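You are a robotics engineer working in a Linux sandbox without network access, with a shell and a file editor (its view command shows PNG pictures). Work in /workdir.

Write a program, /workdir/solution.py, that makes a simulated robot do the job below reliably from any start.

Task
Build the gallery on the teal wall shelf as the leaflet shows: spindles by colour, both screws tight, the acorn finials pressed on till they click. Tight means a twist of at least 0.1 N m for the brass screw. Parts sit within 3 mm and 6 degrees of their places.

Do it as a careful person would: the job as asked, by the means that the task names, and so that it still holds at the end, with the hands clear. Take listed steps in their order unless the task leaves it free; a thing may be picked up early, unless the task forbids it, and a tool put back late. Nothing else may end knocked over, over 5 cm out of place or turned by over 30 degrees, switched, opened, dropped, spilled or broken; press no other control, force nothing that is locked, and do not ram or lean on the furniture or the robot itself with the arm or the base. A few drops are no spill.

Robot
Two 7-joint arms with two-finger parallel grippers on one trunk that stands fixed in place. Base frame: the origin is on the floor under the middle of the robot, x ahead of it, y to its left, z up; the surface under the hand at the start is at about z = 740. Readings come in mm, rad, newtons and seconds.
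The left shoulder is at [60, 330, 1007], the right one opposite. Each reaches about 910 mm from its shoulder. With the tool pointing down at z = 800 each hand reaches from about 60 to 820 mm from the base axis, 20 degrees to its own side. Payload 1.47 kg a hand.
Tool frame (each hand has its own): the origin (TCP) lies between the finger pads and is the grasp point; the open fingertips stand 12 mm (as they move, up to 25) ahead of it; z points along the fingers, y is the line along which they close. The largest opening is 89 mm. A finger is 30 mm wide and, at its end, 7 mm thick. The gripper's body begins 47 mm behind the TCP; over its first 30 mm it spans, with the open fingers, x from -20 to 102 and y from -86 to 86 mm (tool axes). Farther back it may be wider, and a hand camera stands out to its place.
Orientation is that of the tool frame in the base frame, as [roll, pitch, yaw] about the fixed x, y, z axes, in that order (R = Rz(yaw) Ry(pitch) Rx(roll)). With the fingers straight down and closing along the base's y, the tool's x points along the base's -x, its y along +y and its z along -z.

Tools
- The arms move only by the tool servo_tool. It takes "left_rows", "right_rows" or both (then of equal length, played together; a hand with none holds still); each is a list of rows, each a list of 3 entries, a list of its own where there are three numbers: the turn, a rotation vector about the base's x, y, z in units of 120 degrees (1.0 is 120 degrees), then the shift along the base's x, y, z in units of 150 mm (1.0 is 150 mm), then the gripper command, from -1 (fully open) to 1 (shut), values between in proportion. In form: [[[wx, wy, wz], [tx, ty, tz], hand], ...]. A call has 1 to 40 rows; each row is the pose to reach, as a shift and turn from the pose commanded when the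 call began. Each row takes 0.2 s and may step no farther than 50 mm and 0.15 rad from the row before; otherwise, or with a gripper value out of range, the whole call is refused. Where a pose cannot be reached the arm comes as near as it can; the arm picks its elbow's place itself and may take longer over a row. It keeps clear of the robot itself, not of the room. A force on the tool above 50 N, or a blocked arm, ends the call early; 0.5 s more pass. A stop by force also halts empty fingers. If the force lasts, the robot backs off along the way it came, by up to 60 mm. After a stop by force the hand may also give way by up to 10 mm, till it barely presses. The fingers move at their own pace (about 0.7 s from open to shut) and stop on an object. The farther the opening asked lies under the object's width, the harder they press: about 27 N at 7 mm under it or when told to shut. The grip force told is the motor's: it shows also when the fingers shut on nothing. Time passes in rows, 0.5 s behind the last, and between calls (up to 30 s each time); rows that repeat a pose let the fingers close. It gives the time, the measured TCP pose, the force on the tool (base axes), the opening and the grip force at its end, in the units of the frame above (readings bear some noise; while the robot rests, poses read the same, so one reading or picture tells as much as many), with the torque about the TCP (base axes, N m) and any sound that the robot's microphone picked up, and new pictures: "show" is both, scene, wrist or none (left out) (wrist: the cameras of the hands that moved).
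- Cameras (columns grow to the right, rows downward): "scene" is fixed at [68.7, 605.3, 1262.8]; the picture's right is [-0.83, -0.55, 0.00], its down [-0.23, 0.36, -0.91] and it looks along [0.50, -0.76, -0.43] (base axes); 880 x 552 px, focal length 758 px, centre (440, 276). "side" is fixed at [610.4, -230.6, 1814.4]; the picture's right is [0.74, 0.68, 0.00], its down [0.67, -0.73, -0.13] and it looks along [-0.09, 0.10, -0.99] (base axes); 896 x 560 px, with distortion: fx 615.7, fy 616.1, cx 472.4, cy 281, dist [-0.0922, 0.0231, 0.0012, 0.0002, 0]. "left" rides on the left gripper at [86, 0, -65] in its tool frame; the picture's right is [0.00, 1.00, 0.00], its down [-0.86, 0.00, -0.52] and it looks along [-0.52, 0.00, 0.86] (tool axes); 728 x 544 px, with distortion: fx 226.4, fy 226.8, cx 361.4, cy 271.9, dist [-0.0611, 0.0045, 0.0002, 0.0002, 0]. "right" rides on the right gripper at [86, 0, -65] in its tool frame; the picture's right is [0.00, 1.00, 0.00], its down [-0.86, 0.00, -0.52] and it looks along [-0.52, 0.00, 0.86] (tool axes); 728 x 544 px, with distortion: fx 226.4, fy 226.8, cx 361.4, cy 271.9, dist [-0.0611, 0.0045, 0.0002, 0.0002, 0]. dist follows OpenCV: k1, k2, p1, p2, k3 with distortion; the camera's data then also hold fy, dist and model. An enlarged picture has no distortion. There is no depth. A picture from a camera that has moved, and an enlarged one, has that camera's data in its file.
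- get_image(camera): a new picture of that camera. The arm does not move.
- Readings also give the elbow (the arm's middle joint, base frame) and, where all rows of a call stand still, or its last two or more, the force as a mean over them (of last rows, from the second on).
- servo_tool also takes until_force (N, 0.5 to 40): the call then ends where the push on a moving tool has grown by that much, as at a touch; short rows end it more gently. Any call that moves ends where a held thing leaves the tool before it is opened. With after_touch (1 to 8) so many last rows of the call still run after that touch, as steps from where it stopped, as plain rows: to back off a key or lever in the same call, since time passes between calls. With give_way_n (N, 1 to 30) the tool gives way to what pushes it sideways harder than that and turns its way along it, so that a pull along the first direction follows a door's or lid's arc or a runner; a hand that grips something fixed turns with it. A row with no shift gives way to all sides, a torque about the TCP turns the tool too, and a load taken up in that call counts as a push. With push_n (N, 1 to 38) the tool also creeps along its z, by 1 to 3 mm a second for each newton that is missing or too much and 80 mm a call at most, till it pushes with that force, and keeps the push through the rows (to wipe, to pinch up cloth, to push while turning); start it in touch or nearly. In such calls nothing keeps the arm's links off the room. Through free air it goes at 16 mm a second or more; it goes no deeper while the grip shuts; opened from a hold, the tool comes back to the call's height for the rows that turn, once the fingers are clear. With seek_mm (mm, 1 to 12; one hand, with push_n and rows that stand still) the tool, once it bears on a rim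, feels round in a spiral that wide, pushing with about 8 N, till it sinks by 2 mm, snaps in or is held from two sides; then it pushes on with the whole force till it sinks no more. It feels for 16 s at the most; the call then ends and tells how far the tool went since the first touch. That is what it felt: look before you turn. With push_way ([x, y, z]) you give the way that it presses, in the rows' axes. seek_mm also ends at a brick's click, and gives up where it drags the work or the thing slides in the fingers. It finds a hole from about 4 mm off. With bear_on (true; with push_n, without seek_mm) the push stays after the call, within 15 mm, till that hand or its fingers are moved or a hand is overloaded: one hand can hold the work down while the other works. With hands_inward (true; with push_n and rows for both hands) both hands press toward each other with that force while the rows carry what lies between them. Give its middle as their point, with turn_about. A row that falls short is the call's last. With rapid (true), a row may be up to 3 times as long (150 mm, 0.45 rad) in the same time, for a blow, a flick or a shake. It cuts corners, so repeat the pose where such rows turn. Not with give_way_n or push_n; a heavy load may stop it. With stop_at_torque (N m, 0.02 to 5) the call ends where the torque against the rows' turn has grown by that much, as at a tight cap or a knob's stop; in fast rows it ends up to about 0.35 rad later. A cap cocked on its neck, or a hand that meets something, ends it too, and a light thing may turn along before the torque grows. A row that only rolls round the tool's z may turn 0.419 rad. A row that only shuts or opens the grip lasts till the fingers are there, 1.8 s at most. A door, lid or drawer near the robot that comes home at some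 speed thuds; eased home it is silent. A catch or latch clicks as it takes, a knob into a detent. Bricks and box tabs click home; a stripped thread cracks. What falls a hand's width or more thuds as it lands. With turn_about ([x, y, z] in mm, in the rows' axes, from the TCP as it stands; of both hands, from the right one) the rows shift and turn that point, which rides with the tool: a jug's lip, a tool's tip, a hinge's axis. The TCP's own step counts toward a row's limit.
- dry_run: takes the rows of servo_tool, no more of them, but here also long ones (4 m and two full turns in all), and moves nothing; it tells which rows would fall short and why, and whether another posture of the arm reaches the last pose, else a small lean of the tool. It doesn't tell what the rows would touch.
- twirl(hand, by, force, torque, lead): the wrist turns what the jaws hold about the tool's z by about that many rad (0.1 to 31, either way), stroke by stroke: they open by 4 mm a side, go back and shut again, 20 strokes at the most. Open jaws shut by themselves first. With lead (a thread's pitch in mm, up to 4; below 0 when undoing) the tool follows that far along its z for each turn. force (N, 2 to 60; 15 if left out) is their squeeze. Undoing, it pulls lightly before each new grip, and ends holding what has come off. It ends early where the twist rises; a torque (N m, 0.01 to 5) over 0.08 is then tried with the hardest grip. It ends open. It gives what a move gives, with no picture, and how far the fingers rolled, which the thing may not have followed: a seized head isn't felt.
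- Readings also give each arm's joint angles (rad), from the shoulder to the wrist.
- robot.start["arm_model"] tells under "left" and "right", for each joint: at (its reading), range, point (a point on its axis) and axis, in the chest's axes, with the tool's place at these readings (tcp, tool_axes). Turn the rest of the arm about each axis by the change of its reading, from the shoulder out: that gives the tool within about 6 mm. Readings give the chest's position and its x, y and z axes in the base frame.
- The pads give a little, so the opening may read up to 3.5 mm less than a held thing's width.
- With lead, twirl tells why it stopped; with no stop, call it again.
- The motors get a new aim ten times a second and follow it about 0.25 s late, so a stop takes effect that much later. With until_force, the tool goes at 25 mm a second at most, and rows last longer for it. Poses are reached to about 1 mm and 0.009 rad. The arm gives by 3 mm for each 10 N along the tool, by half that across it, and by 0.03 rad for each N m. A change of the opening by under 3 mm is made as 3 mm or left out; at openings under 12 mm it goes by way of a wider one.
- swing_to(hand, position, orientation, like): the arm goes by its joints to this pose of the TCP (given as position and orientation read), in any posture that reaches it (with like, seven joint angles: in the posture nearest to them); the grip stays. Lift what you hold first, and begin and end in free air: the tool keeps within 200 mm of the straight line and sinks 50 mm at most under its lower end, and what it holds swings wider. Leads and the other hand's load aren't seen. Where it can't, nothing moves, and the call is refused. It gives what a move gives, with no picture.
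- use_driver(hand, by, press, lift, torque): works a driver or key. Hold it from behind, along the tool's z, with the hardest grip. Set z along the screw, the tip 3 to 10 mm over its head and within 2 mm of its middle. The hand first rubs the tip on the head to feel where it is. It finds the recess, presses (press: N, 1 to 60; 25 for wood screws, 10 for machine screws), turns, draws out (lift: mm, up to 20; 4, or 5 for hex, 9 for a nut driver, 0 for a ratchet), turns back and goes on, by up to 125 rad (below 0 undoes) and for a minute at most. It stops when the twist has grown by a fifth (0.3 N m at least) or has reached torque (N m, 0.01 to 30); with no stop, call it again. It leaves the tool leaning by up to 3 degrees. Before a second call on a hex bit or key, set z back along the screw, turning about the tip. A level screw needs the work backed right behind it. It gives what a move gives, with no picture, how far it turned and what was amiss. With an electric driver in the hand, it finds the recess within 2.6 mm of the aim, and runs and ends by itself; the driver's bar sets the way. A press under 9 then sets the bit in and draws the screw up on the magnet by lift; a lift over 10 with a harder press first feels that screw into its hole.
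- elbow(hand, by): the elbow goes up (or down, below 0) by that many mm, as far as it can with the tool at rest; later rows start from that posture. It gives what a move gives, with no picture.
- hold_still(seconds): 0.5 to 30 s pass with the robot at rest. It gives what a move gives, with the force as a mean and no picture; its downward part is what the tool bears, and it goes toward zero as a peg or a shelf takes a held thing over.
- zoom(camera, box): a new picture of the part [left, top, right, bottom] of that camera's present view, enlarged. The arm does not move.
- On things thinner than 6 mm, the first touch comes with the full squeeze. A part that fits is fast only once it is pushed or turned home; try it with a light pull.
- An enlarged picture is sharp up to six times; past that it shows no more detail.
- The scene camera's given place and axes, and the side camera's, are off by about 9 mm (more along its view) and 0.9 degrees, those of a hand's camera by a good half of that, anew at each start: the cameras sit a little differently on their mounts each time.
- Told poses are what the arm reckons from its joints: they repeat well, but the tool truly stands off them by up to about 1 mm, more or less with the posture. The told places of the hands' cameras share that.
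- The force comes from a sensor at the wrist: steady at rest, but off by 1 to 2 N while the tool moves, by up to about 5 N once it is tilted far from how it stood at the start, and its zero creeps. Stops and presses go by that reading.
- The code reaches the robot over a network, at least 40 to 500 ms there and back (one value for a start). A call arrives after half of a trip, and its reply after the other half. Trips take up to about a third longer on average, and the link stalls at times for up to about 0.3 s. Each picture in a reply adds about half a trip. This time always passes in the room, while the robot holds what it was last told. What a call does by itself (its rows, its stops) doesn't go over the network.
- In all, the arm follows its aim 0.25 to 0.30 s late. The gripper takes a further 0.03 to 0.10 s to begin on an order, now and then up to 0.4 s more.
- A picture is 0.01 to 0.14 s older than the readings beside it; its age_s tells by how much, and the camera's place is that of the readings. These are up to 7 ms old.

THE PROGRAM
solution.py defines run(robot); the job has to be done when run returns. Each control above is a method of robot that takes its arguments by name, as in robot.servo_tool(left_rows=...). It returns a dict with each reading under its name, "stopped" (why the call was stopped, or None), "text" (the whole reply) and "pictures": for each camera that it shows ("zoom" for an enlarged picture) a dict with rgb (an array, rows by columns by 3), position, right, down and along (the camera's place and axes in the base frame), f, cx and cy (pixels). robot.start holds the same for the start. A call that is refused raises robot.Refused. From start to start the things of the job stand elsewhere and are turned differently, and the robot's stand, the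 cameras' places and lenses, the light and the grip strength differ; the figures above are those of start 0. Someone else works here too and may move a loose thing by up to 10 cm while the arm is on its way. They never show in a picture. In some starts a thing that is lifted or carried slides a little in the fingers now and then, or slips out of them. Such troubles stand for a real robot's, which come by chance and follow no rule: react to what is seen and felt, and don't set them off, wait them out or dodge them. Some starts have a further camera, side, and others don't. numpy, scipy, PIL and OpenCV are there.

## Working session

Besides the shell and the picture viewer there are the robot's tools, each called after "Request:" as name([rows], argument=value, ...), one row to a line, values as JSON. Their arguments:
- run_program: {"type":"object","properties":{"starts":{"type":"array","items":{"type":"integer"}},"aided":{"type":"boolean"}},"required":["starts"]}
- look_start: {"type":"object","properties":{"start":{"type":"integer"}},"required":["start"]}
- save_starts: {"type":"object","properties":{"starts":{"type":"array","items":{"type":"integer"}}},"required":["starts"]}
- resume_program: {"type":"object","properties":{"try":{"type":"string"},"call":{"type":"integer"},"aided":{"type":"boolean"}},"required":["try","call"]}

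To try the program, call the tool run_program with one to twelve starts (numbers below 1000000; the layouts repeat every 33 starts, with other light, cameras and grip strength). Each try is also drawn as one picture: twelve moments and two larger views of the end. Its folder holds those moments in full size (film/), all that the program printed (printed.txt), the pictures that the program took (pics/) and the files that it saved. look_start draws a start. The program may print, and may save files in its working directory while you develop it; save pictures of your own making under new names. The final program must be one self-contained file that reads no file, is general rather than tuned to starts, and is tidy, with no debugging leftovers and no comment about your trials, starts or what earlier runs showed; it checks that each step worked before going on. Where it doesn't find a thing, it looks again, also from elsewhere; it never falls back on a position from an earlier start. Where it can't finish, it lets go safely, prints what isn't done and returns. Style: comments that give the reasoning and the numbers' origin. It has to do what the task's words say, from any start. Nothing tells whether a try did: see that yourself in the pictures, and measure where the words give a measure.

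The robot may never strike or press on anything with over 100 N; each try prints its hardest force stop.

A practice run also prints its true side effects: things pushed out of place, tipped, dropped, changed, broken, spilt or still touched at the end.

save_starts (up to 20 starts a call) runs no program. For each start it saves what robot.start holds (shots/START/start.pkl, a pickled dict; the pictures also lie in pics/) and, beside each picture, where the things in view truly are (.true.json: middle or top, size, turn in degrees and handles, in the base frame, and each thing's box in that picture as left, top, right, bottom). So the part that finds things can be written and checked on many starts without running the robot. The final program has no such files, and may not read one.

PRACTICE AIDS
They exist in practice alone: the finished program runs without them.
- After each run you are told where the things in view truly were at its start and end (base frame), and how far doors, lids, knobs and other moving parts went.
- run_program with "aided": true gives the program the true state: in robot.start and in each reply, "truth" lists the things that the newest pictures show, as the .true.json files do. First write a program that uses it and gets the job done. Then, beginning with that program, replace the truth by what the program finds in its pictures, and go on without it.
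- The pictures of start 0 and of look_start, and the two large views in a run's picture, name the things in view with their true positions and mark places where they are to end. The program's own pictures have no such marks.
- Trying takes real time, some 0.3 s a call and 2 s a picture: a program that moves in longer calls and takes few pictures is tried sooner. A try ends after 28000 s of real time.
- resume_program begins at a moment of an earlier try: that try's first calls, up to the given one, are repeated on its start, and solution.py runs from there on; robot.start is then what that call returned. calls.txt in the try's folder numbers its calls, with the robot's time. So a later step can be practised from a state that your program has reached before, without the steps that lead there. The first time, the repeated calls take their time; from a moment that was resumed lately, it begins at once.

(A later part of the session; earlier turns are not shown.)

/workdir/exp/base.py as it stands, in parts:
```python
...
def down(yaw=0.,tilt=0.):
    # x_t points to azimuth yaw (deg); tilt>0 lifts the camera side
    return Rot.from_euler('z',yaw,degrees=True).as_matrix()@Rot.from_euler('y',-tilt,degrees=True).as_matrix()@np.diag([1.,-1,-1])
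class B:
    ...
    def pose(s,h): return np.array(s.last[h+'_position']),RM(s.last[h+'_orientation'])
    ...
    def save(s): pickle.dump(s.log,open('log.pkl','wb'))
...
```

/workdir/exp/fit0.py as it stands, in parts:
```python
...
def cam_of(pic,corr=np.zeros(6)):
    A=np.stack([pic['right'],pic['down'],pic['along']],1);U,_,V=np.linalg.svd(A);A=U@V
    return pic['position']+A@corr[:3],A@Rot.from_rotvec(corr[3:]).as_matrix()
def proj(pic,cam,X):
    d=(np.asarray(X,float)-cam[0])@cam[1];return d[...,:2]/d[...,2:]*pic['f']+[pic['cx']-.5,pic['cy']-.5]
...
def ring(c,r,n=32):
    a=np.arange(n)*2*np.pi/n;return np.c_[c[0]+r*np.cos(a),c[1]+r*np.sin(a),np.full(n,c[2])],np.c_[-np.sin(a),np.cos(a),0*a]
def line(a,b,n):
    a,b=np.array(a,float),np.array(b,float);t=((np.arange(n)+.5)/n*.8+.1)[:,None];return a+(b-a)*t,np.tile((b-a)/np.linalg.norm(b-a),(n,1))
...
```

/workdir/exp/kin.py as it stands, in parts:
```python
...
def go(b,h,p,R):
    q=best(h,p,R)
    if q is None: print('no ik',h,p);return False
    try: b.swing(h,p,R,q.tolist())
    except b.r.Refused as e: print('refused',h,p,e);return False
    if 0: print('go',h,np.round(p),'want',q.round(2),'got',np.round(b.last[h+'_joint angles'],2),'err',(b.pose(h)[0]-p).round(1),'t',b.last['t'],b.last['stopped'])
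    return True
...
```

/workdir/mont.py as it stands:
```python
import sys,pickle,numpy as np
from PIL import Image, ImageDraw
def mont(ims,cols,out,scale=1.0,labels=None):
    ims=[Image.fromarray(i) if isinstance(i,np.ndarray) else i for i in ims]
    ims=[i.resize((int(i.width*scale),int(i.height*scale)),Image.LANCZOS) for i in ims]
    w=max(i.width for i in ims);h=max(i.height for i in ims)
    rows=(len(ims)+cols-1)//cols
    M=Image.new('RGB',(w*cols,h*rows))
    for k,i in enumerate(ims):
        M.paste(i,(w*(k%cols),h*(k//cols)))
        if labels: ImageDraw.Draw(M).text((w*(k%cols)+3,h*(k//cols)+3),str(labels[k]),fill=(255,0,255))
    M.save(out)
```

View /workdir/pics/m1.png

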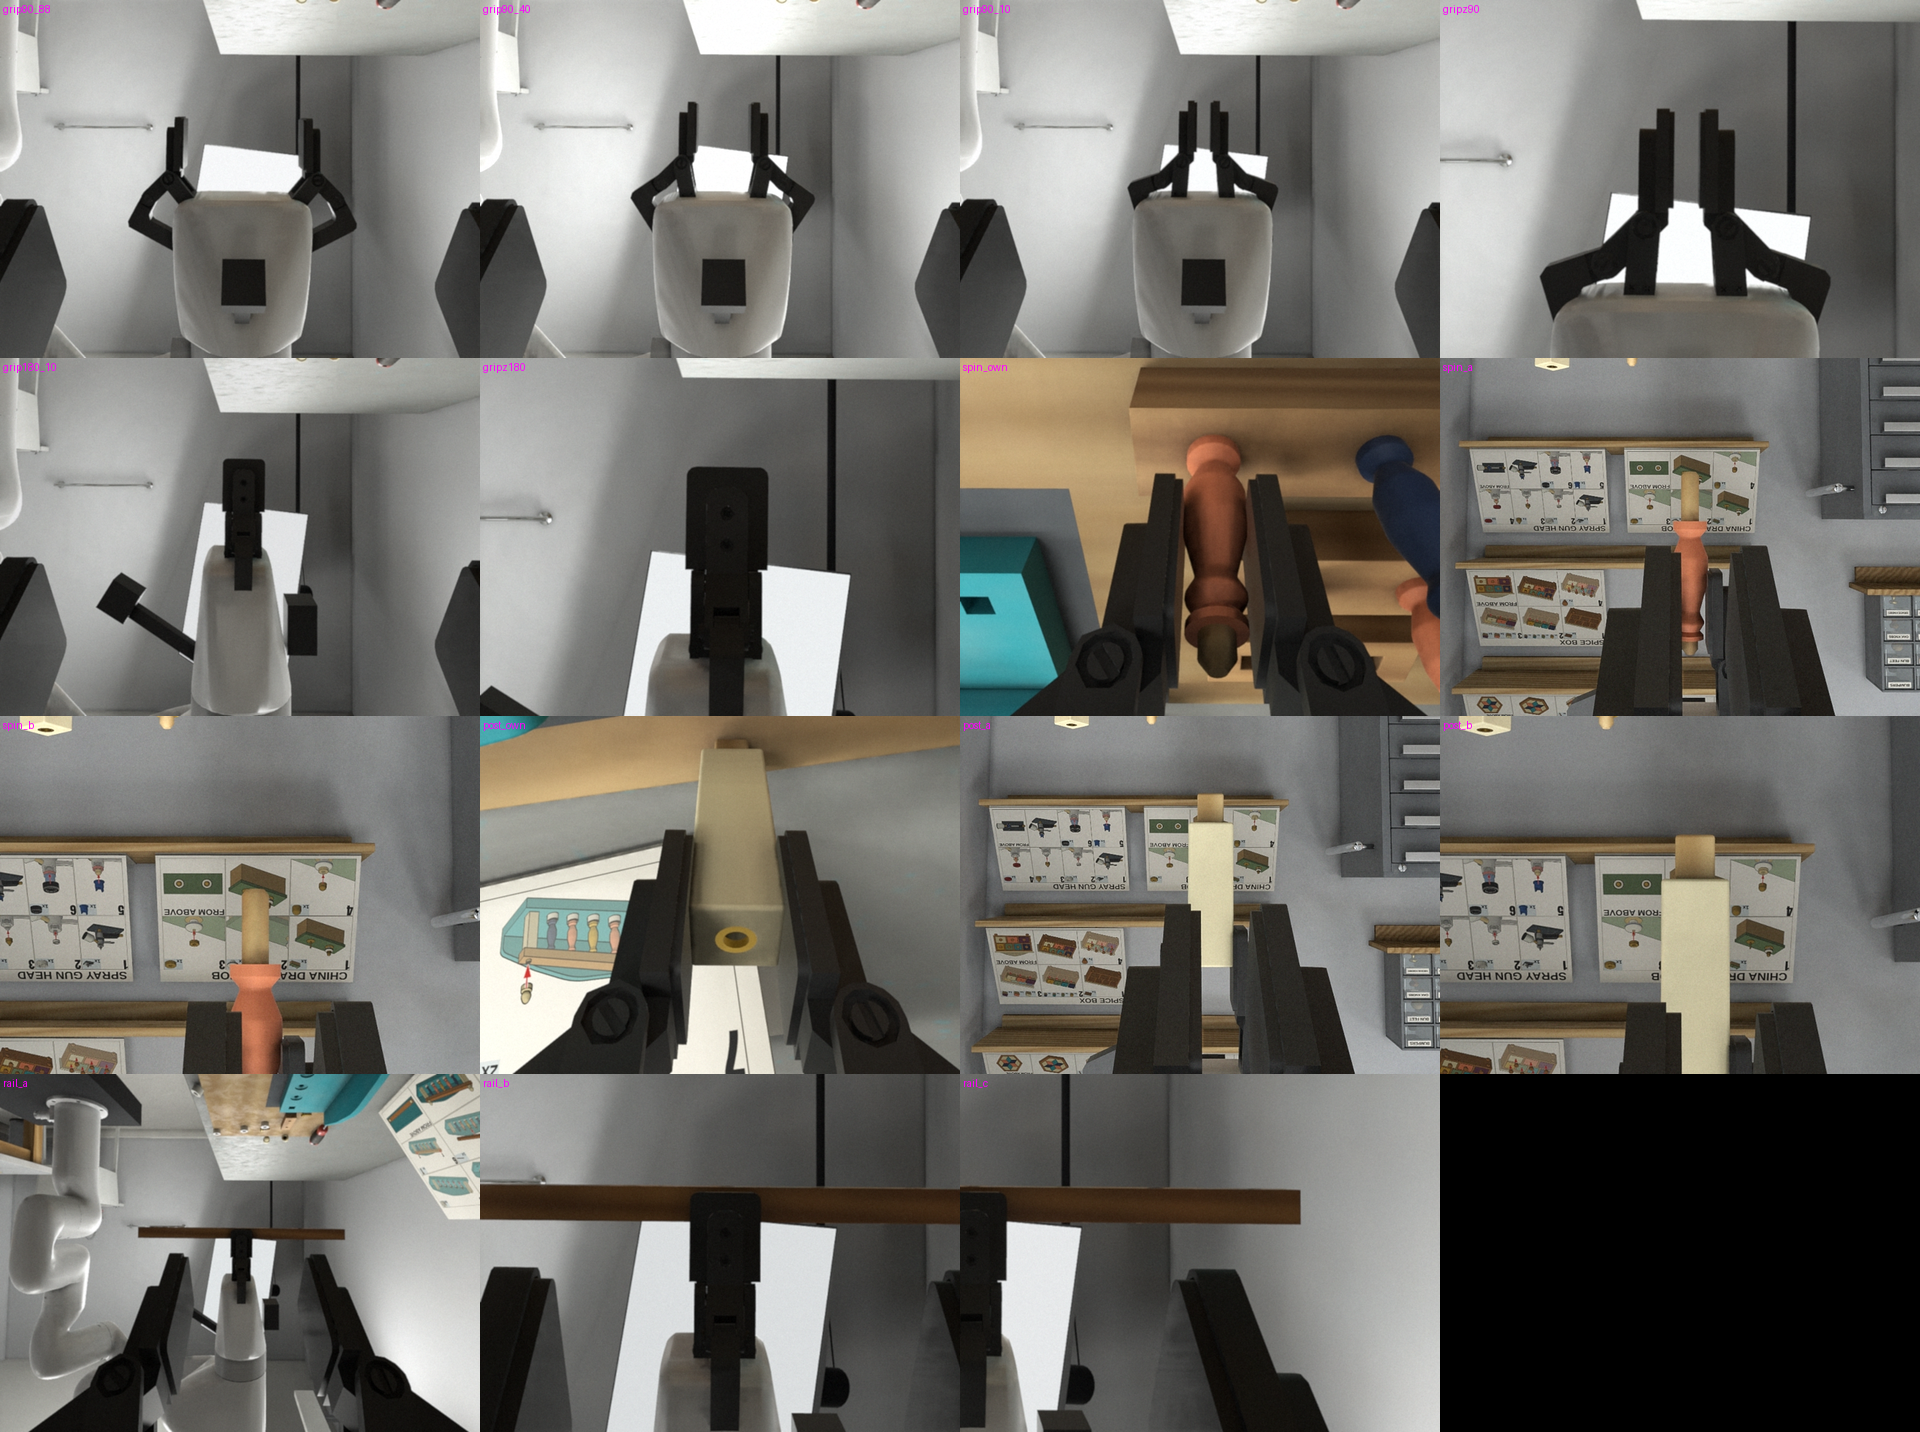

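```bash
cd /workdir; cat > exp/meas.py <<'E'
from exp.fit0 import *
from mont import mont
L={l['name']:l for l in pickle.load(open('runs/004_start0/log.pkl','rb'))+pickle.load(open('runs/005_start0/log.pkl','rb'))}
CR=pickle.load(open('exp/cal_r.pkl','rb'))[:6]
def grid(name,corr,O,U,V,ur,vr,res,step=5,gamma=1):
    p=L[name]['pic'];us=np.arange(ur[0],ur[1],res);vs=np.arange(vr[1],vr[0],-res)
    X=np.array(O,float)+us[None,:,None]*np.array(U,float)+vs[:,None,None]*np.array(V,float)
    uv=proj(p,cam_of(p,corr),X).astype(np.float32);im=cv2.remap(p['rgb'],uv[...,0],uv[...,1],cv2.INTER_CUBIC)
    im=(255*(im/255.)**gamma).astype(np.uint8);o=im.copy()
    for u in range(int(np.ceil(ur[0]/step)*step),int(ur[1]),step):
        c=int(round((u-ur[0])/res));cv2.line(o,(c,0),(c,9999),(0,255,0) if u%(2*step) else (255,0,0),1)
    for v in range(int(np.ceil(vr[0]/step)*step),int(vr[1]),step):
        c=int(round((vr[1]-v)/res));cv2.line(o,(0,c),(9999,c),(0,255,0) if v%(2*step) else (255,0,0),1)
    im=cv2.addWeighted(im,.7,o,.3,0)
    for u in range(int(np.ceil(ur[0]/step/2)*step*2),int(ur[1]),2*step): cv2.putText(im,str(u),(int((u-ur[0])/res)-6,12),0,.4,(255,255,0))
    for v in range(int(np.ceil(vr[0]/step/2)*step*2),int(vr[1]),2*step): cv2.putText(im,str(v),(1,int((vr[1]-v)/res)+4),0,.4,(255,255,0))
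    return im
def hcat(ims):
    H=max(i.shape[0] for i in ims);return np.concatenate([np.pad(i,((0,H-i.shape[0]),(0,4),(0,0))) for i in ims],1)
E
cat > exp/t.py <<'E'
from exp.meas import *
pics=[L[f'lcal{k}']['pic'] for k in range(5) if f'lcal{k}' in L]
def model(k,x):
    X,Y,Z,yaw=x[6:];E=[];hm=6.75
    for j in range(-2,3): E+=[ring([0,j*44,0],11.53),ring([0,j*44,-3],4.7,20)]
    for s in(-1,1):
        c=np.array([[-hm,-hm,0],[hm,-hm,0],[hm,hm,0],[-hm,hm,0]])+[0,s*135,0]
        E+=[line(c[i],c[(i+1)%4],8) for i in range(4)]
        E.append(line([-23,s*160.1,0],[60,s*160.1,0],15))
    E.append(line([-23,-160,0],[-23,160,0],60))
    R=Rot.from_rotvec([0,0,yaw]).as_matrix()
    return np.concatenate([e[0] for e in E])@R.T+[X,Y,Z],np.concatenate([e[1] for e in E])@R.T
x,ims=fit(pics,model,lambda k,p,x:cam_of(p,x[:6]),[0,0,0,0,0,0,556.2,-129.3,769.6,0],[4,4,4,.01,.01,.01,1,1,1,.01],Ls=(20,20,16,12,8,8,6,5,4,3,3,2,2))
print(len(pics),x);CL=x[:6];pickle.dump(x,open('exp/cal_l.pkl','wb'))
def T(n,h): return np.array(L[n]['read'][h+'_position'])
ims=[grid(n,CL,T(n,'right'),[1,0,0],[0,0,-1],(-95,95),(-110,32),.3,10,.6) for n in('grip90_88','grip90_40','grip90_10')]
ims2=[grid('grip180_10',CL,T('grip180_10','right'),[-1,0,0],[0,0,-1],(-60,120),(-130,32),.3,10,.6),grid('gripz90',CL,T('gripz90','right'),[1,0,0],[0,0,-1],(-40,40),(-40,30),.13,5,.5),grid('gripz180',CL,T('gripz180','right'),[-1,0,0],[0,0,-1],(-40,40),(-40,30),.13,5,.5)]
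a,b=hcat(ims),hcat(ims2);W=max(a.shape[1],b.shape[1])
Image.fromarray(np.concatenate([np.pad(i,((0,4),(0,W-i.shape[1]),(0,0))) for i in(a,b)])).save('pics/m1.png')
ims=[grid('spin_a',CR,T('spin_a','left'),[1,0,0],[0,0,1],(-16,16),(-82,22),.1,5),grid('post_a',CR,T('post_a','left')+[0,-11,0],[1,0,0],[0,0,1],(-16,16),(-98,0),.1,5),
 grid('finial0',CR,[532,-553,750.5],[1,0,0],[0,1,0],(-16,16),(-20,20),.06,2),grid('screw1',CR,[518,-449,753.3],[0,1,0],[1,0,0],(-10,10),(-20,20),.06,2),grid('ferr0',CR,[458,-439,763.3],[0,1,0],[1,0,0],(-14,14),(-14,14),.06,2)]
Image.fromarray(hcat(ims)).save('pics/m2.png')
E
python3 exp/t.py
```

```text
med res 0.22 inl 0.99
5 [  -2.306   -3.559    6.114   -0.017   -0.003   -0.003  558.131 -127.794  768.543   -0.006]
```

View /workdir/pics/m1.png

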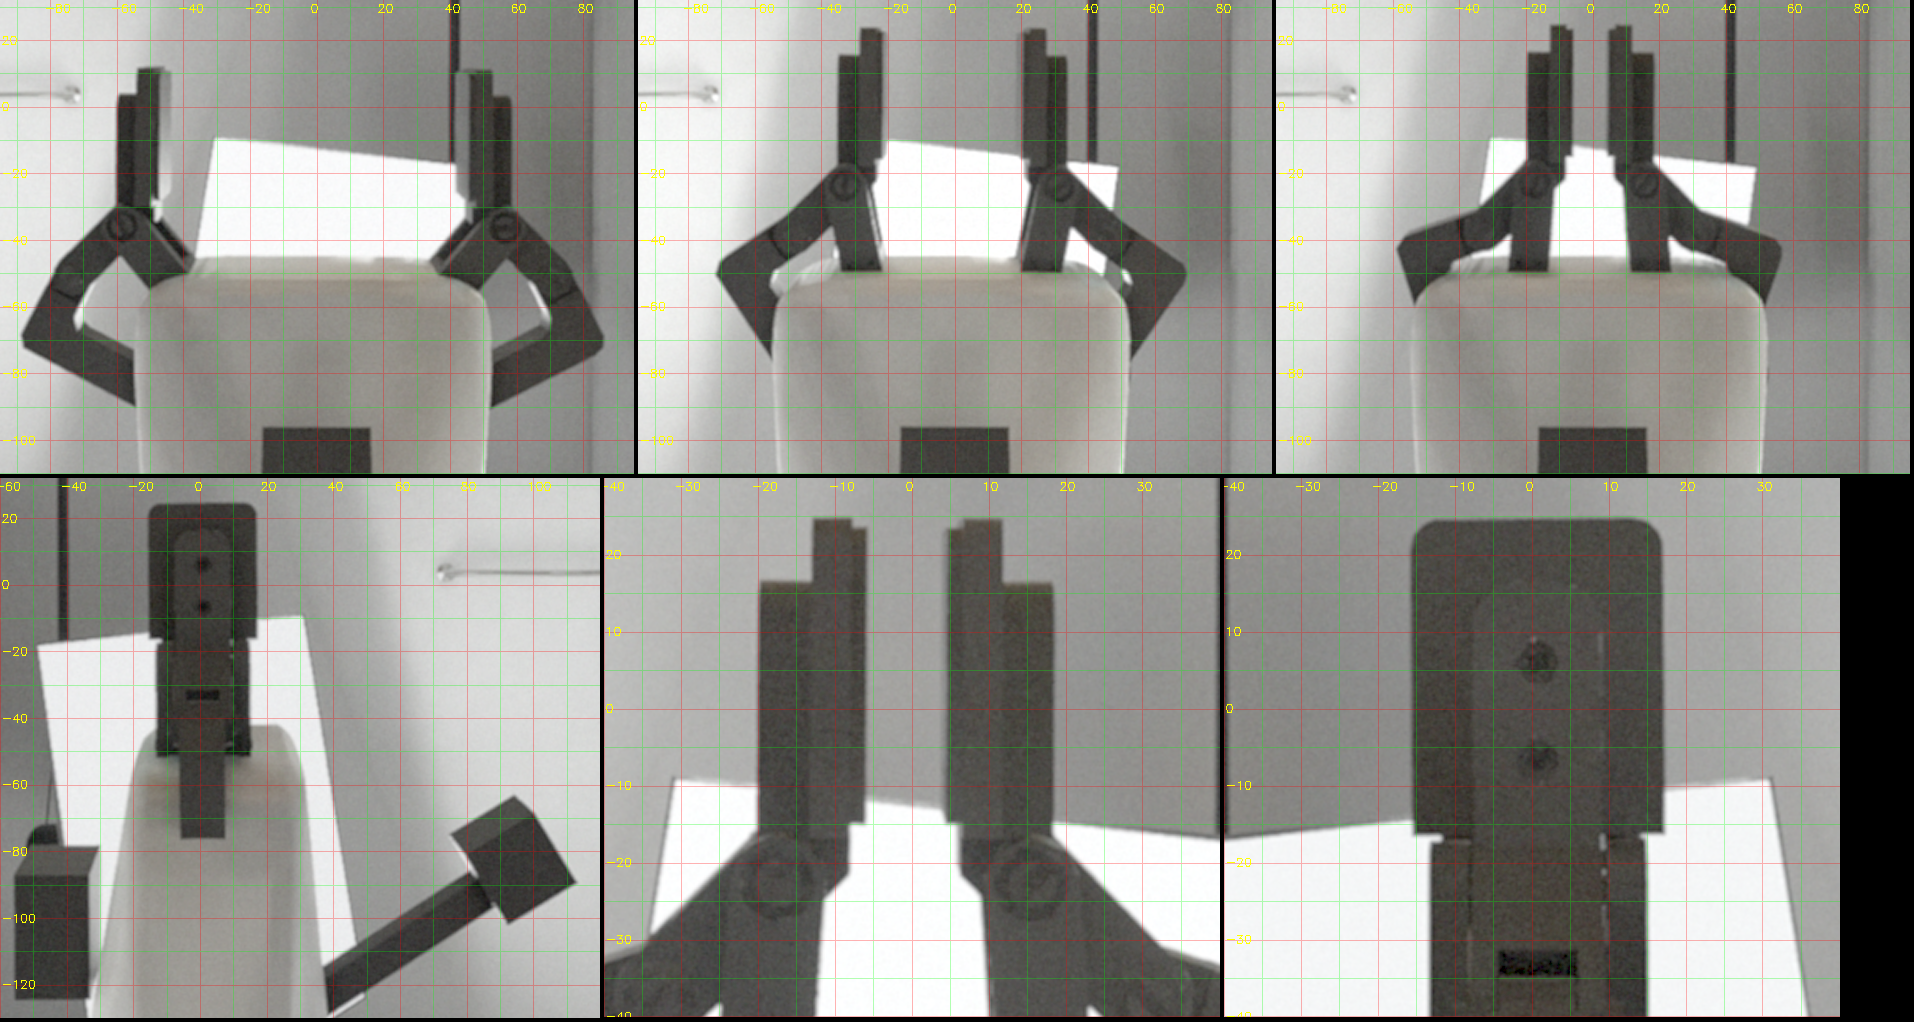

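View /workdir/pics/m2.png

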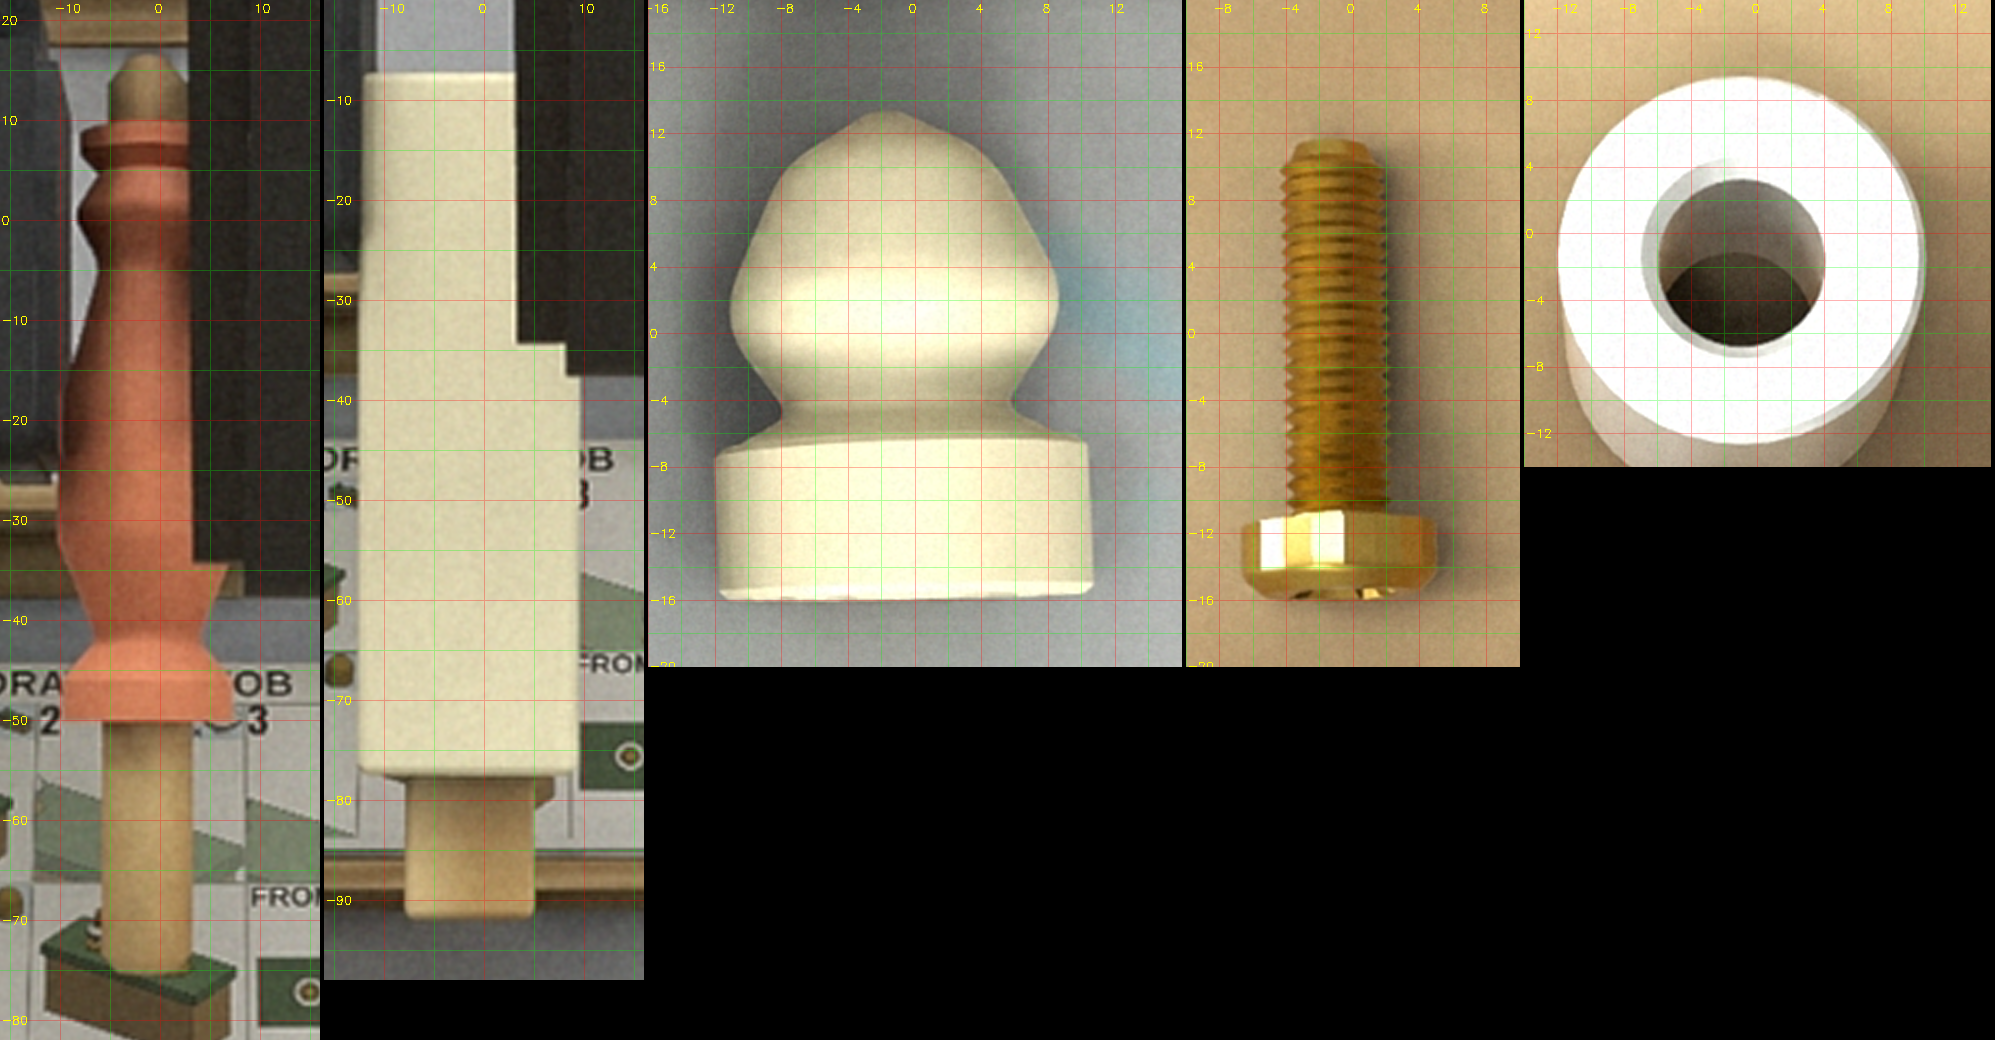

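```bash
cd /workdir
cat > exp/e4.py <<'E'
def run(robot):
    b=B(robot);rng=np.random.default_rng(0);out=[]
    go(b,'left',[350,450,1050],down(180))
    for P,R in (([557,-100,930],down(180)),([640,-60,930],down(20,30))):
        go(b,'right',P,R);cmd=np.array(P,float)
        def step(d,n=1,hold=1,**kw):
            nonlocal cmd
            d=np.array(d,float)
            rows=[[[0,0,0],(d*min(1,(i+1)/n)/150).tolist(),-1] for i in range(n+hold)]
            t=b.last['t'];b.last=robot.servo_tool(right_rows=rows,**kw);cmd=cmd+d
            p,Rn=b.pose('right');out.append(f"d {d.round(2)} n {n} h {hold} err {(p-cmd).round(1)} rot {(Rot.from_matrix(Rn@R.T).as_rotvec()*1e3).round(0)} dt {b.last['t']-t:.1f}")
        for k in range(3):
            step([0,0,-10]);step([0,0,-3]);step([*rng.normal(0,.6,2),-3]);step([*rng.normal(0,.6,2),-1]);step([0,0,0],hold=4);step([0,0,17],hold=0)
        step([0,0,-10],5,0,until_force=5)
        out.append('')
    open('log.txt','w').write('\n'.join(out))
E
cat exp/base.py exp/kin.py exp/e4.py > solution.py
```

```text
(no output)
```

Request:
run_program(starts=[0,1,2,3], aided=true)

```text
start 0: the program ran to its end; ended at 54 s after 41 calls; force stops 0; side effects: none; picture: runs/006_start0/film.png
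truly, at the start (base frame, mm): china ferrule middle [351.0, -122.0, 747.0], turned 119.0 degrees; blue spindle middle [465.0, 167.0, 796.0], turned -90.0 degrees; china ferrule middle [458.0, -439.0, 756.0], turned -36.0 degrees; orange spindle middle [535.0, 197.0, 796.0], turned -90.0 degrees; china ferrule middle [513.0, -405.0, 756.0], turned -167.0 degrees; yellow spindle middle [465.0, 222.0, 796.0], turned -90.0 degrees; china ferrule middle [380.0, -465.0, 756.0], turned 88.0 degrees; orange spindle middle [465.0, 112.0, 796.0], turned -90.0 degrees; china ferrule middle [360.0, -224.0, 752.0], turned -40.0 degrees; blue spindle middle [535.0, 142.0, 796.0], turned -90.0 degrees; oak gallery rail middle [440.0, -183.0, 757.0], turned 78.0 degrees; square post middle [539.0, 256.0, 791.0], turned -53.0 degrees; square post middle [688.0, 76.0, 791.0], turned 80.0 degrees; brass screw middle [609.0, -340.0, 753.0], turned -83.0 degrees; acorn finial middle [532.0, -553.0, 750.0], turned -176.0 degrees; brass screw middle [518.0, -449.0, 753.0], turned -68.0 degrees
truly, at the end (base frame, mm): china ferrule middle [351.0, -122.0, 747.0], turned 119.0 degrees; blue spindle middle [465.0, 167.0, 796.0], turned -90.0 degrees; china ferrule middle [458.0, -439.0, 756.0], turned -36.0 degrees; orange spindle middle [535.0, 197.0, 796.0], turned -90.0 degrees; china ferrule middle [513.0, -405.0, 756.0], turned -167.0 degrees; yellow spindle middle [465.0, 222.0, 796.0], turned -90.0 degrees; china ferrule middle [380.0, -465.0, 756.0], turned 88.0 degrees; orange spindle middle [465.0, 112.0, 796.0], turned -90.0 degrees; china ferrule middle [360.0, -224.0, 752.0], turned -40.0 degrees; blue spindle middle [535.0, 142.0, 796.0], turned -90.0 degrees; oak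 gallery rail middle [440.0, -183.0, 757.0], turned 78.0 degrees; square post middle [539.0, 256.0, 791.0], turned -53.0 degrees; square post middle [688.0, 76.0, 791.0], turned 80.0 degrees; brass screw middle [609.0, -340.0, 753.0], turned -83.0 degrees; acorn finial middle [532.0, -553.0, 750.0], turned -176.0 degrees; brass screw middle [518.0, -449.0, 753.0], turned -68.0 degrees

start 1: the program ran to its end; ended at 55 s after 41 calls; force stops 0; side effects: none; picture: runs/006_start1/film.png
truly, at the start (base frame, mm): china ferrule middle [575.0, -248.0, 756.0], turned 139.0 degrees; blue spindle middle [615.0, 317.0, 796.0], turned -90.0 degrees; china ferrule middle [847.0, -62.0, 756.0], turned -176.0 degrees; orange spindle middle [685.0, 347.0, 796.0], turned -90.0 degrees; china ferrule middle [596.0, -304.0, 756.0], turned -143.0 degrees; yellow spindle middle [615.0, 372.0, 796.0], turned -90.0 degrees; china ferrule middle [539.0, -44.0, 756.0], turned 21.0 degrees; orange spindle middle [615.0, 262.0, 796.0], turned -90.0 degrees; china ferrule middle [711.0, -374.0, 756.0], turned 144.0 degrees; blue spindle middle [685.0, 292.0, 796.0], turned -90.0 degrees; oak gallery rail middle [595.0, 22.0, 757.0], turned -90.0 degrees; square post middle [633.0, 92.0, 791.0], turned -108.0 degrees; square post middle [728.0, 354.0, 791.0], turned 164.0 degrees; brass screw middle [647.0, -207.0, 753.0], turned 43.0 degrees; acorn finial middle [659.0, -360.0, 759.0], turned -113.0 degrees; brass screw middle [666.0, -250.0, 753.0], turned -61.0 degrees
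truly, at the end (base frame, mm): china ferrule middle [575.0, -248.0, 756.0], turned 139.0 degrees; blue spindle middle [615.0, 317.0, 796.0], turned -90.0 degrees; china ferrule middle [847.0, -62.0, 756.0], turned -176.0 degrees; orange spindle middle [685.0, 347.0, 796.0], turned -90.0 degrees; china ferrule middle [596.0, -304.0, 756.0], turned -143.0 degrees; yellow spindle middle [615.0, 372.0, 796.0], turned -90.0 degrees; china ferrule middle [539.0, -44.0, 756.0], turned 21.0 degrees; orange spindle middle [615.0, 262.0, 796.0], turned -90.0 degrees; china ferrule middle [711.0, -374.0, 756.0], turned 144.0 degrees; blue spindle middle [685.0, 292.0, 796.0], turned -90.0 degrees; oak gallery rail middle [595.0, 22.0, 757.0], turned -90.0 degrees; square post middle [633.0, 92.0, 791.0], turned -108.0 degrees; square post middle [728.0, 354.0, 791.0], turned 164.0 degrees; brass screw middle [647.0, -207.0, 753.0], turned 43.0 degrees; acorn finial middle [659.0, -360.0, 759.0], turned -113.0 degrees; brass screw middle [666.0, -250.0, 753.0], turned -61.0 degrees

start 2: the program ran to its end; ended at 71 s after 41 calls; force stops 0; side effects: none; picture: runs/006_start2/film.png
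truly, at the start (base frame, mm): china ferrule middle [628.0, -266.0, 756.0], turned -175.0 degrees; blue spindle middle [565.0, 317.0, 796.0], turned -90.0 degrees; china ferrule middle [454.0, -25.0, 750.0], turned 82.0 degrees; orange spindle middle [635.0, 347.0, 796.0], turned -90.0 degrees; china ferrule middle [644.0, -354.0, 756.0], turned -155.0 degrees; yellow spindle middle [565.0, 372.0, 796.0], turned -90.0 degrees; china ferrule middle [628.0, -201.0, 756.0], turned -155.0 degrees; orange spindle middle [565.0, 262.0, 796.0], turned -90.0 degrees; china ferrule middle [547.0, -408.0, 747.0], turned 6.0 degrees; blue spindle middle [635.0, 292.0, 796.0], turned -90.0 degrees; oak gallery rail middle [473.0, 168.0, 757.0], turned -91.0 degrees; square post middle [603.0, 110.0, 791.0], turned 5.0 degrees; square post middle [655.0, 255.0, 791.0], turned -173.0 degrees; brass screw middle [592.0, -109.0, 753.0], turned 69.0 degrees; acorn finial middle [586.0, -303.0, 759.0], turned -156.0 degrees; brass screw middle [631.0, -158.0, 753.0], turned 37.0 degrees
truly, at the end (base frame, mm): china ferrule middle [628.0, -266.0, 756.0], turned -175.0 degrees; blue spindle middle [565.0, 317.0, 796.0], turned -90.0 degrees; china ferrule middle [454.0, -25.0, 750.0], turned 82.0 degrees; orange spindle middle [635.0, 347.0, 796.0], turned -90.0 degrees; china ferrule middle [644.0, -354.0, 756.0], turned -155.0 degrees; yellow spindle middle [565.0, 372.0, 796.0], turned -90.0 degrees; china ferrule middle [628.0, -201.0, 756.0], turned -155.0 degrees; orange spindle middle [565.0, 262.0, 796.0], turned -90.0 degrees; china ferrule middle [547.0, -408.0, 747.0], turned 6.0 degrees; blue spindle middle [635.0, 292.0, 796.0], turned -90.0 degrees; oak gallery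 rail middle [473.0, 168.0, 757.0], turned -91.0 degrees; square post middle [603.0, 110.0, 791.0], turned 5.0 degrees; square post middle [655.0, 255.0, 791.0], turned -173.0 degrees; brass screw middle [592.0, -109.0, 753.0], turned 69.0 degrees; acorn finial middle [586.0, -303.0, 759.0], turned -156.0 degrees; brass screw middle [631.0, -158.0, 753.0], turned 37.0 degrees

start 3: the program ran to its end; ended at 55 s after 41 calls; force stops 0; side effects: none; picture: runs/006_start3/film.png
truly, at the start (base frame, mm): china ferrule middle [571.0, -373.0, 756.0], turned 161.0 degrees; blue spindle middle [515.0, 317.0, 796.0], turned -90.0 degrees; china ferrule middle [458.0, -398.0, 747.0], turned 12.0 degrees; orange spindle middle [585.0, 347.0, 796.0], turned -90.0 degrees; china ferrule middle [441.0, -61.0, 756.0], turned -88.0 degrees; yellow spindle middle [515.0, 372.0, 796.0], turned -90.0 degrees; china ferrule middle [425.0, 31.0, 756.0], turned 83.0 degrees; orange spindle middle [515.0, 262.0, 796.0], turned -90.0 degrees; china ferrule middle [448.0, -144.0, 756.0], turned -2.0 degrees; blue spindle middle [585.0, 292.0, 796.0], turned -90.0 degrees; oak gallery rail middle [526.0, 52.0, 757.0], turned 97.0 degrees; square post middle [700.0, 382.0, 791.0], turned 77.0 degrees; square post middle [550.0, 448.0, 782.0], turned -178.0 degrees; brass screw middle [664.0, -176.0, 753.0], turned -2.0 degrees; acorn finial middle [549.0, -312.0, 759.0], turned -60.0 degrees; brass screw middle [582.0, -235.0, 753.0], turned -85.0 degrees
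truly, at the end (base frame, mm): china ferrule middle [571.0, -373.0, 756.0], turned 161.0 degrees; blue spindle middle [515.0, 317.0, 796.0], turned -90.0 degrees; china ferrule middle [458.0, -398.0, 747.0], turned 12.0 degrees; orange spindle middle [585.0, 347.0, 796.0], turned -90.0 degrees; china ferrule middle [441.0, -61.0, 756.0], turned -88.0 degrees; yellow spindle middle [515.0, 372.0, 796.0], turned -90.0 degrees; china ferrule middle [425.0, 31.0, 756.0], turned 83.0 degrees; orange spindle middle [515.0, 262.0, 796.0], turned -90.0 degrees; china ferrule middle [448.0, -144.0, 756.0], turned -2.0 degrees; blue spindle middle [585.0, 292.0, 796.0], turned -90.0 degrees; oak gallery rail middle [526.0, 52.0, 757.0], turned 97.0 degrees; square post middle [700.0, 382.0, 791.0], turned 77.0 degrees; square post middle [550.0, 448.0, 782.0], turned -178.0 degrees; brass screw middle [664.0, -176.0, 753.0], turned -2.0 degrees; acorn finial middle [549.0, -312.0, 759.0], turned -60.0 degrees; brass screw middle [582.0, -235.0, 753.0], turned -85.0 degrees
```

```bash
cd /workdir; ls -la --time-style=full-iso runs/*/log.txt; cat runs/006_start0/log.txt
```

```text
-rw-r--r-- 1 agent agent 2688 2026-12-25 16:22:48.834227043 +0000 runs/006_start0/log.txt
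-rw-r--r-- 1 agent agent 2673 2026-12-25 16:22:51.098899358 +0000 runs/006_start1/log.txt
-rw-r--r-- 1 agent agent 2652 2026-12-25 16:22:59.758691382 +0000 runs/006_start2/log.txt
-rw-r--r-- 1 agent agent 2607 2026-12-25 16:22:51.562664711 +0000 runs/006_start3/log.txt
d [  0.   0. -10.] n 1 h 1 err [-0.1 -0.5  0.1] rot [ 4. -0. -0.] dt 1.0
d [ 0.  0. -3.] n 1 h 1 err [-0.2 -0.4 -0.3] rot [ 4. -0. -0.] dt 1.0
d [ 0.08 -0.08 -3.  ] n 1 h 1 err [-0.4 -0.4  0. ] rot [ 4. -0. -0.] dt 1.0
d [ 0.38  0.06 -1.  ] n 1 h 1 err [ 0.4 -0.1 -0.1] rot [ 4. -0. -0.] dt 1.0
d [0. 0. 0.] n 1 h 4 err [ 0.3 -0.1 -0.1] rot [ 4. -0. -0.] dt 1.6
d [ 0.  0. 17.] n 1 h 0 err [-0.2  0.  -0.1] rot [ 4. -2. -0.] dt 0.7
d [  0.   0. -10.] n 1 h 1 err [ 0.2  0.4 -0.1] rot [ 4. -0. -0.] dt 1.0
d [ 0.  0. -3.] n 1 h 1 err [ 0.2  0.1 -0.4] rot [ 4. -0. -0.] dt 1.0
d [-0.32  0.22 -3.  ] n 1 h 1 err [-0.1 -0.7 -0.3] rot [ 4. -0. -0.] dt 1.0
d [ 0.78  0.57 -1.  ] n 1 h 1 err [ 0.2 -0.7 -0.2] rot [ 4. -0. -0.] dt 1.0
d [0. 0. 0.] n 1 h 4 err [ 0.1 -0.8 -0.1] rot [ 4. -0. -0.] dt 1.6
d [ 0.  0. 17.] n 1 h 0 err [ 0.1 -0.2 -0.7] rot [ 4. -0. -0.] dt 0.8
d [  0.   0. -10.] n 1 h 1 err [ 0.2 -0.6  0.5] rot [ 4. -0. -0.] dt 1.0
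d [ 0.  0. -3.] n 1 h 1 err [ 0.2 -0.4  0.3] rot [ 4. -0. -0.] dt 1.0
d [-0.42 -0.76 -3.  ] n 1 h 1 err [-0.3 -0.2  0.4] rot [ 4. -0. -0.] dt 1.0
d [-0.37  0.02 -1.  ] n 1 h 1 err [ 0.4 -0.2  0.1] rot [ 4. -0. -0.] dt 1.0
d [0. 0. 0.] n 1 h 4 err [ 0.4 -0.2  0.2] rot [ 4. -0. -0.] dt 1.6
d [ 0.  0. 17.] n 1 h 0 err [-0.5 -0.4 -0.1] rot [ 4. -0. -0.] dt 0.8
d [  0.   0. -10.] n 5 h 0 err [-0.  -0.  -0.2] rot [ 4. -0. -0.] dt 1.6

d [  0.   0. -10.] n 1 h 1 err [0.1 0.5 0.3] rot [1. 1. 1.] dt 1.0
d [ 0.  0. -3.] n 1 h 1 err [ 0.1  0.5 -0.1] rot [1. 1. 1.] dt 1.0
d [-1.4  -0.13 -3.  ] n 1 h 1 err [ 0.5 -0.2  0. ] rot [1. 1. 1.] dt 1.0
d [-0.75 -0.44 -1.  ] n 1 h 1 err [ 0.4 -0.   0.2] rot [1. 1. 1.] dt 1.0
d [0. 0. 0.] n 1 h 4 err [ 0.4 -0.   0.3] rot [1. 1. 1.] dt 1.6
d [ 0.  0. 17.] n 1 h 0 err [-0.2 -0.7 -0.5] rot [ 1.  1. -1.] dt 0.8
d [  0.   0. -10.] n 1 h 1 err [-0.3 -0.4  0.4] rot [1. 1. 1.] dt 1.0
d [ 0.  0. -3.] n 1 h 1 err [ 0.2 -0.  -0.2] rot [1. 1. 1.] dt 1.0
d [-0.33 -0.19 -3.  ] n 1 h 1 err [ 0.6 -0.1  0.2] rot [1. 1. 1.] dt 1.0
d [ 0.25  0.63 -1.  ] n 1 h 1 err [-0.8  0.   0. ] rot [1. 1. 1.] dt 1.0
d [0. 0. 0.] n 1 h 4 err [-0.7  0.   0.2] rot [1. 1. 1.] dt 1.6
d [ 0.  0. 17.] n 1 h 0 err [-0.4  0.1 -0.1] rot [ 1.  1. -1.] dt 0.8
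d [  0.   0. -10.] n 1 h 1 err [-0.3  0.  -0.2] rot [1. 1. 1.] dt 1.0
d [ 0.  0. -3.] n 1 h 1 err [-0.1  0.3 -0.2] rot [1. 1. 1.] dt 1.0
d [-0.08  0.82 -3.  ] n 1 h 1 err [-0.1 -0.7 -0.1] rot [1. 1. 1.] dt 1.0
d [-0.4   0.21 -1.  ] n 1 h 1 err [-0.4 -0.1 -0.1] rot [1. 1. 1.] dt 1.0
d [0. 0. 0.] n 1 h 4 err [-0.3 -0.1  0.1] rot [1. 1. 1.] dt 1.5
d [ 0.  0. 17.] n 1 h 0 err [-0.4 -0.4 -0.4] rot [ 1.  1. -1.] dt 0.9
d [  0.   0. -10.] n 5 h 0 err [-0.1  0.1  0.1] rot [1. 1. 1.] dt 1.5
```

```bash
cd /workdir
cat > exp/t.py <<'E'
from exp.meas import *
CL=pickle.load(open('exp/cal_l.pkl','rb'))[:6]
ims=[grid('cal4',CR,[556.2,-129.3,769.8],[0,-1,0],[1,0,0],(-330,330),(-100,170),.36,10),]
ims.append(grid('cal5',CR,[556.2+75,-129.3,769.8],[0,-1,0],[0,0,1],(-180,180),(-10,80),.2,5))
ims.append(grid('cal6',CR,[556.2,-129.3,769.8+68],[0,-1,0],[1,0,0],(-180,180),(50,110),.2,5))
W=max(i.shape[1] for i in ims)
Image.fromarray(np.concatenate([np.pad(i,((0,4),(0,W-i.shape[1]),(0,0))) for i in ims])).save('pics/m1.png')
E
python3 exp/t.py
```

```text
(no output)
```

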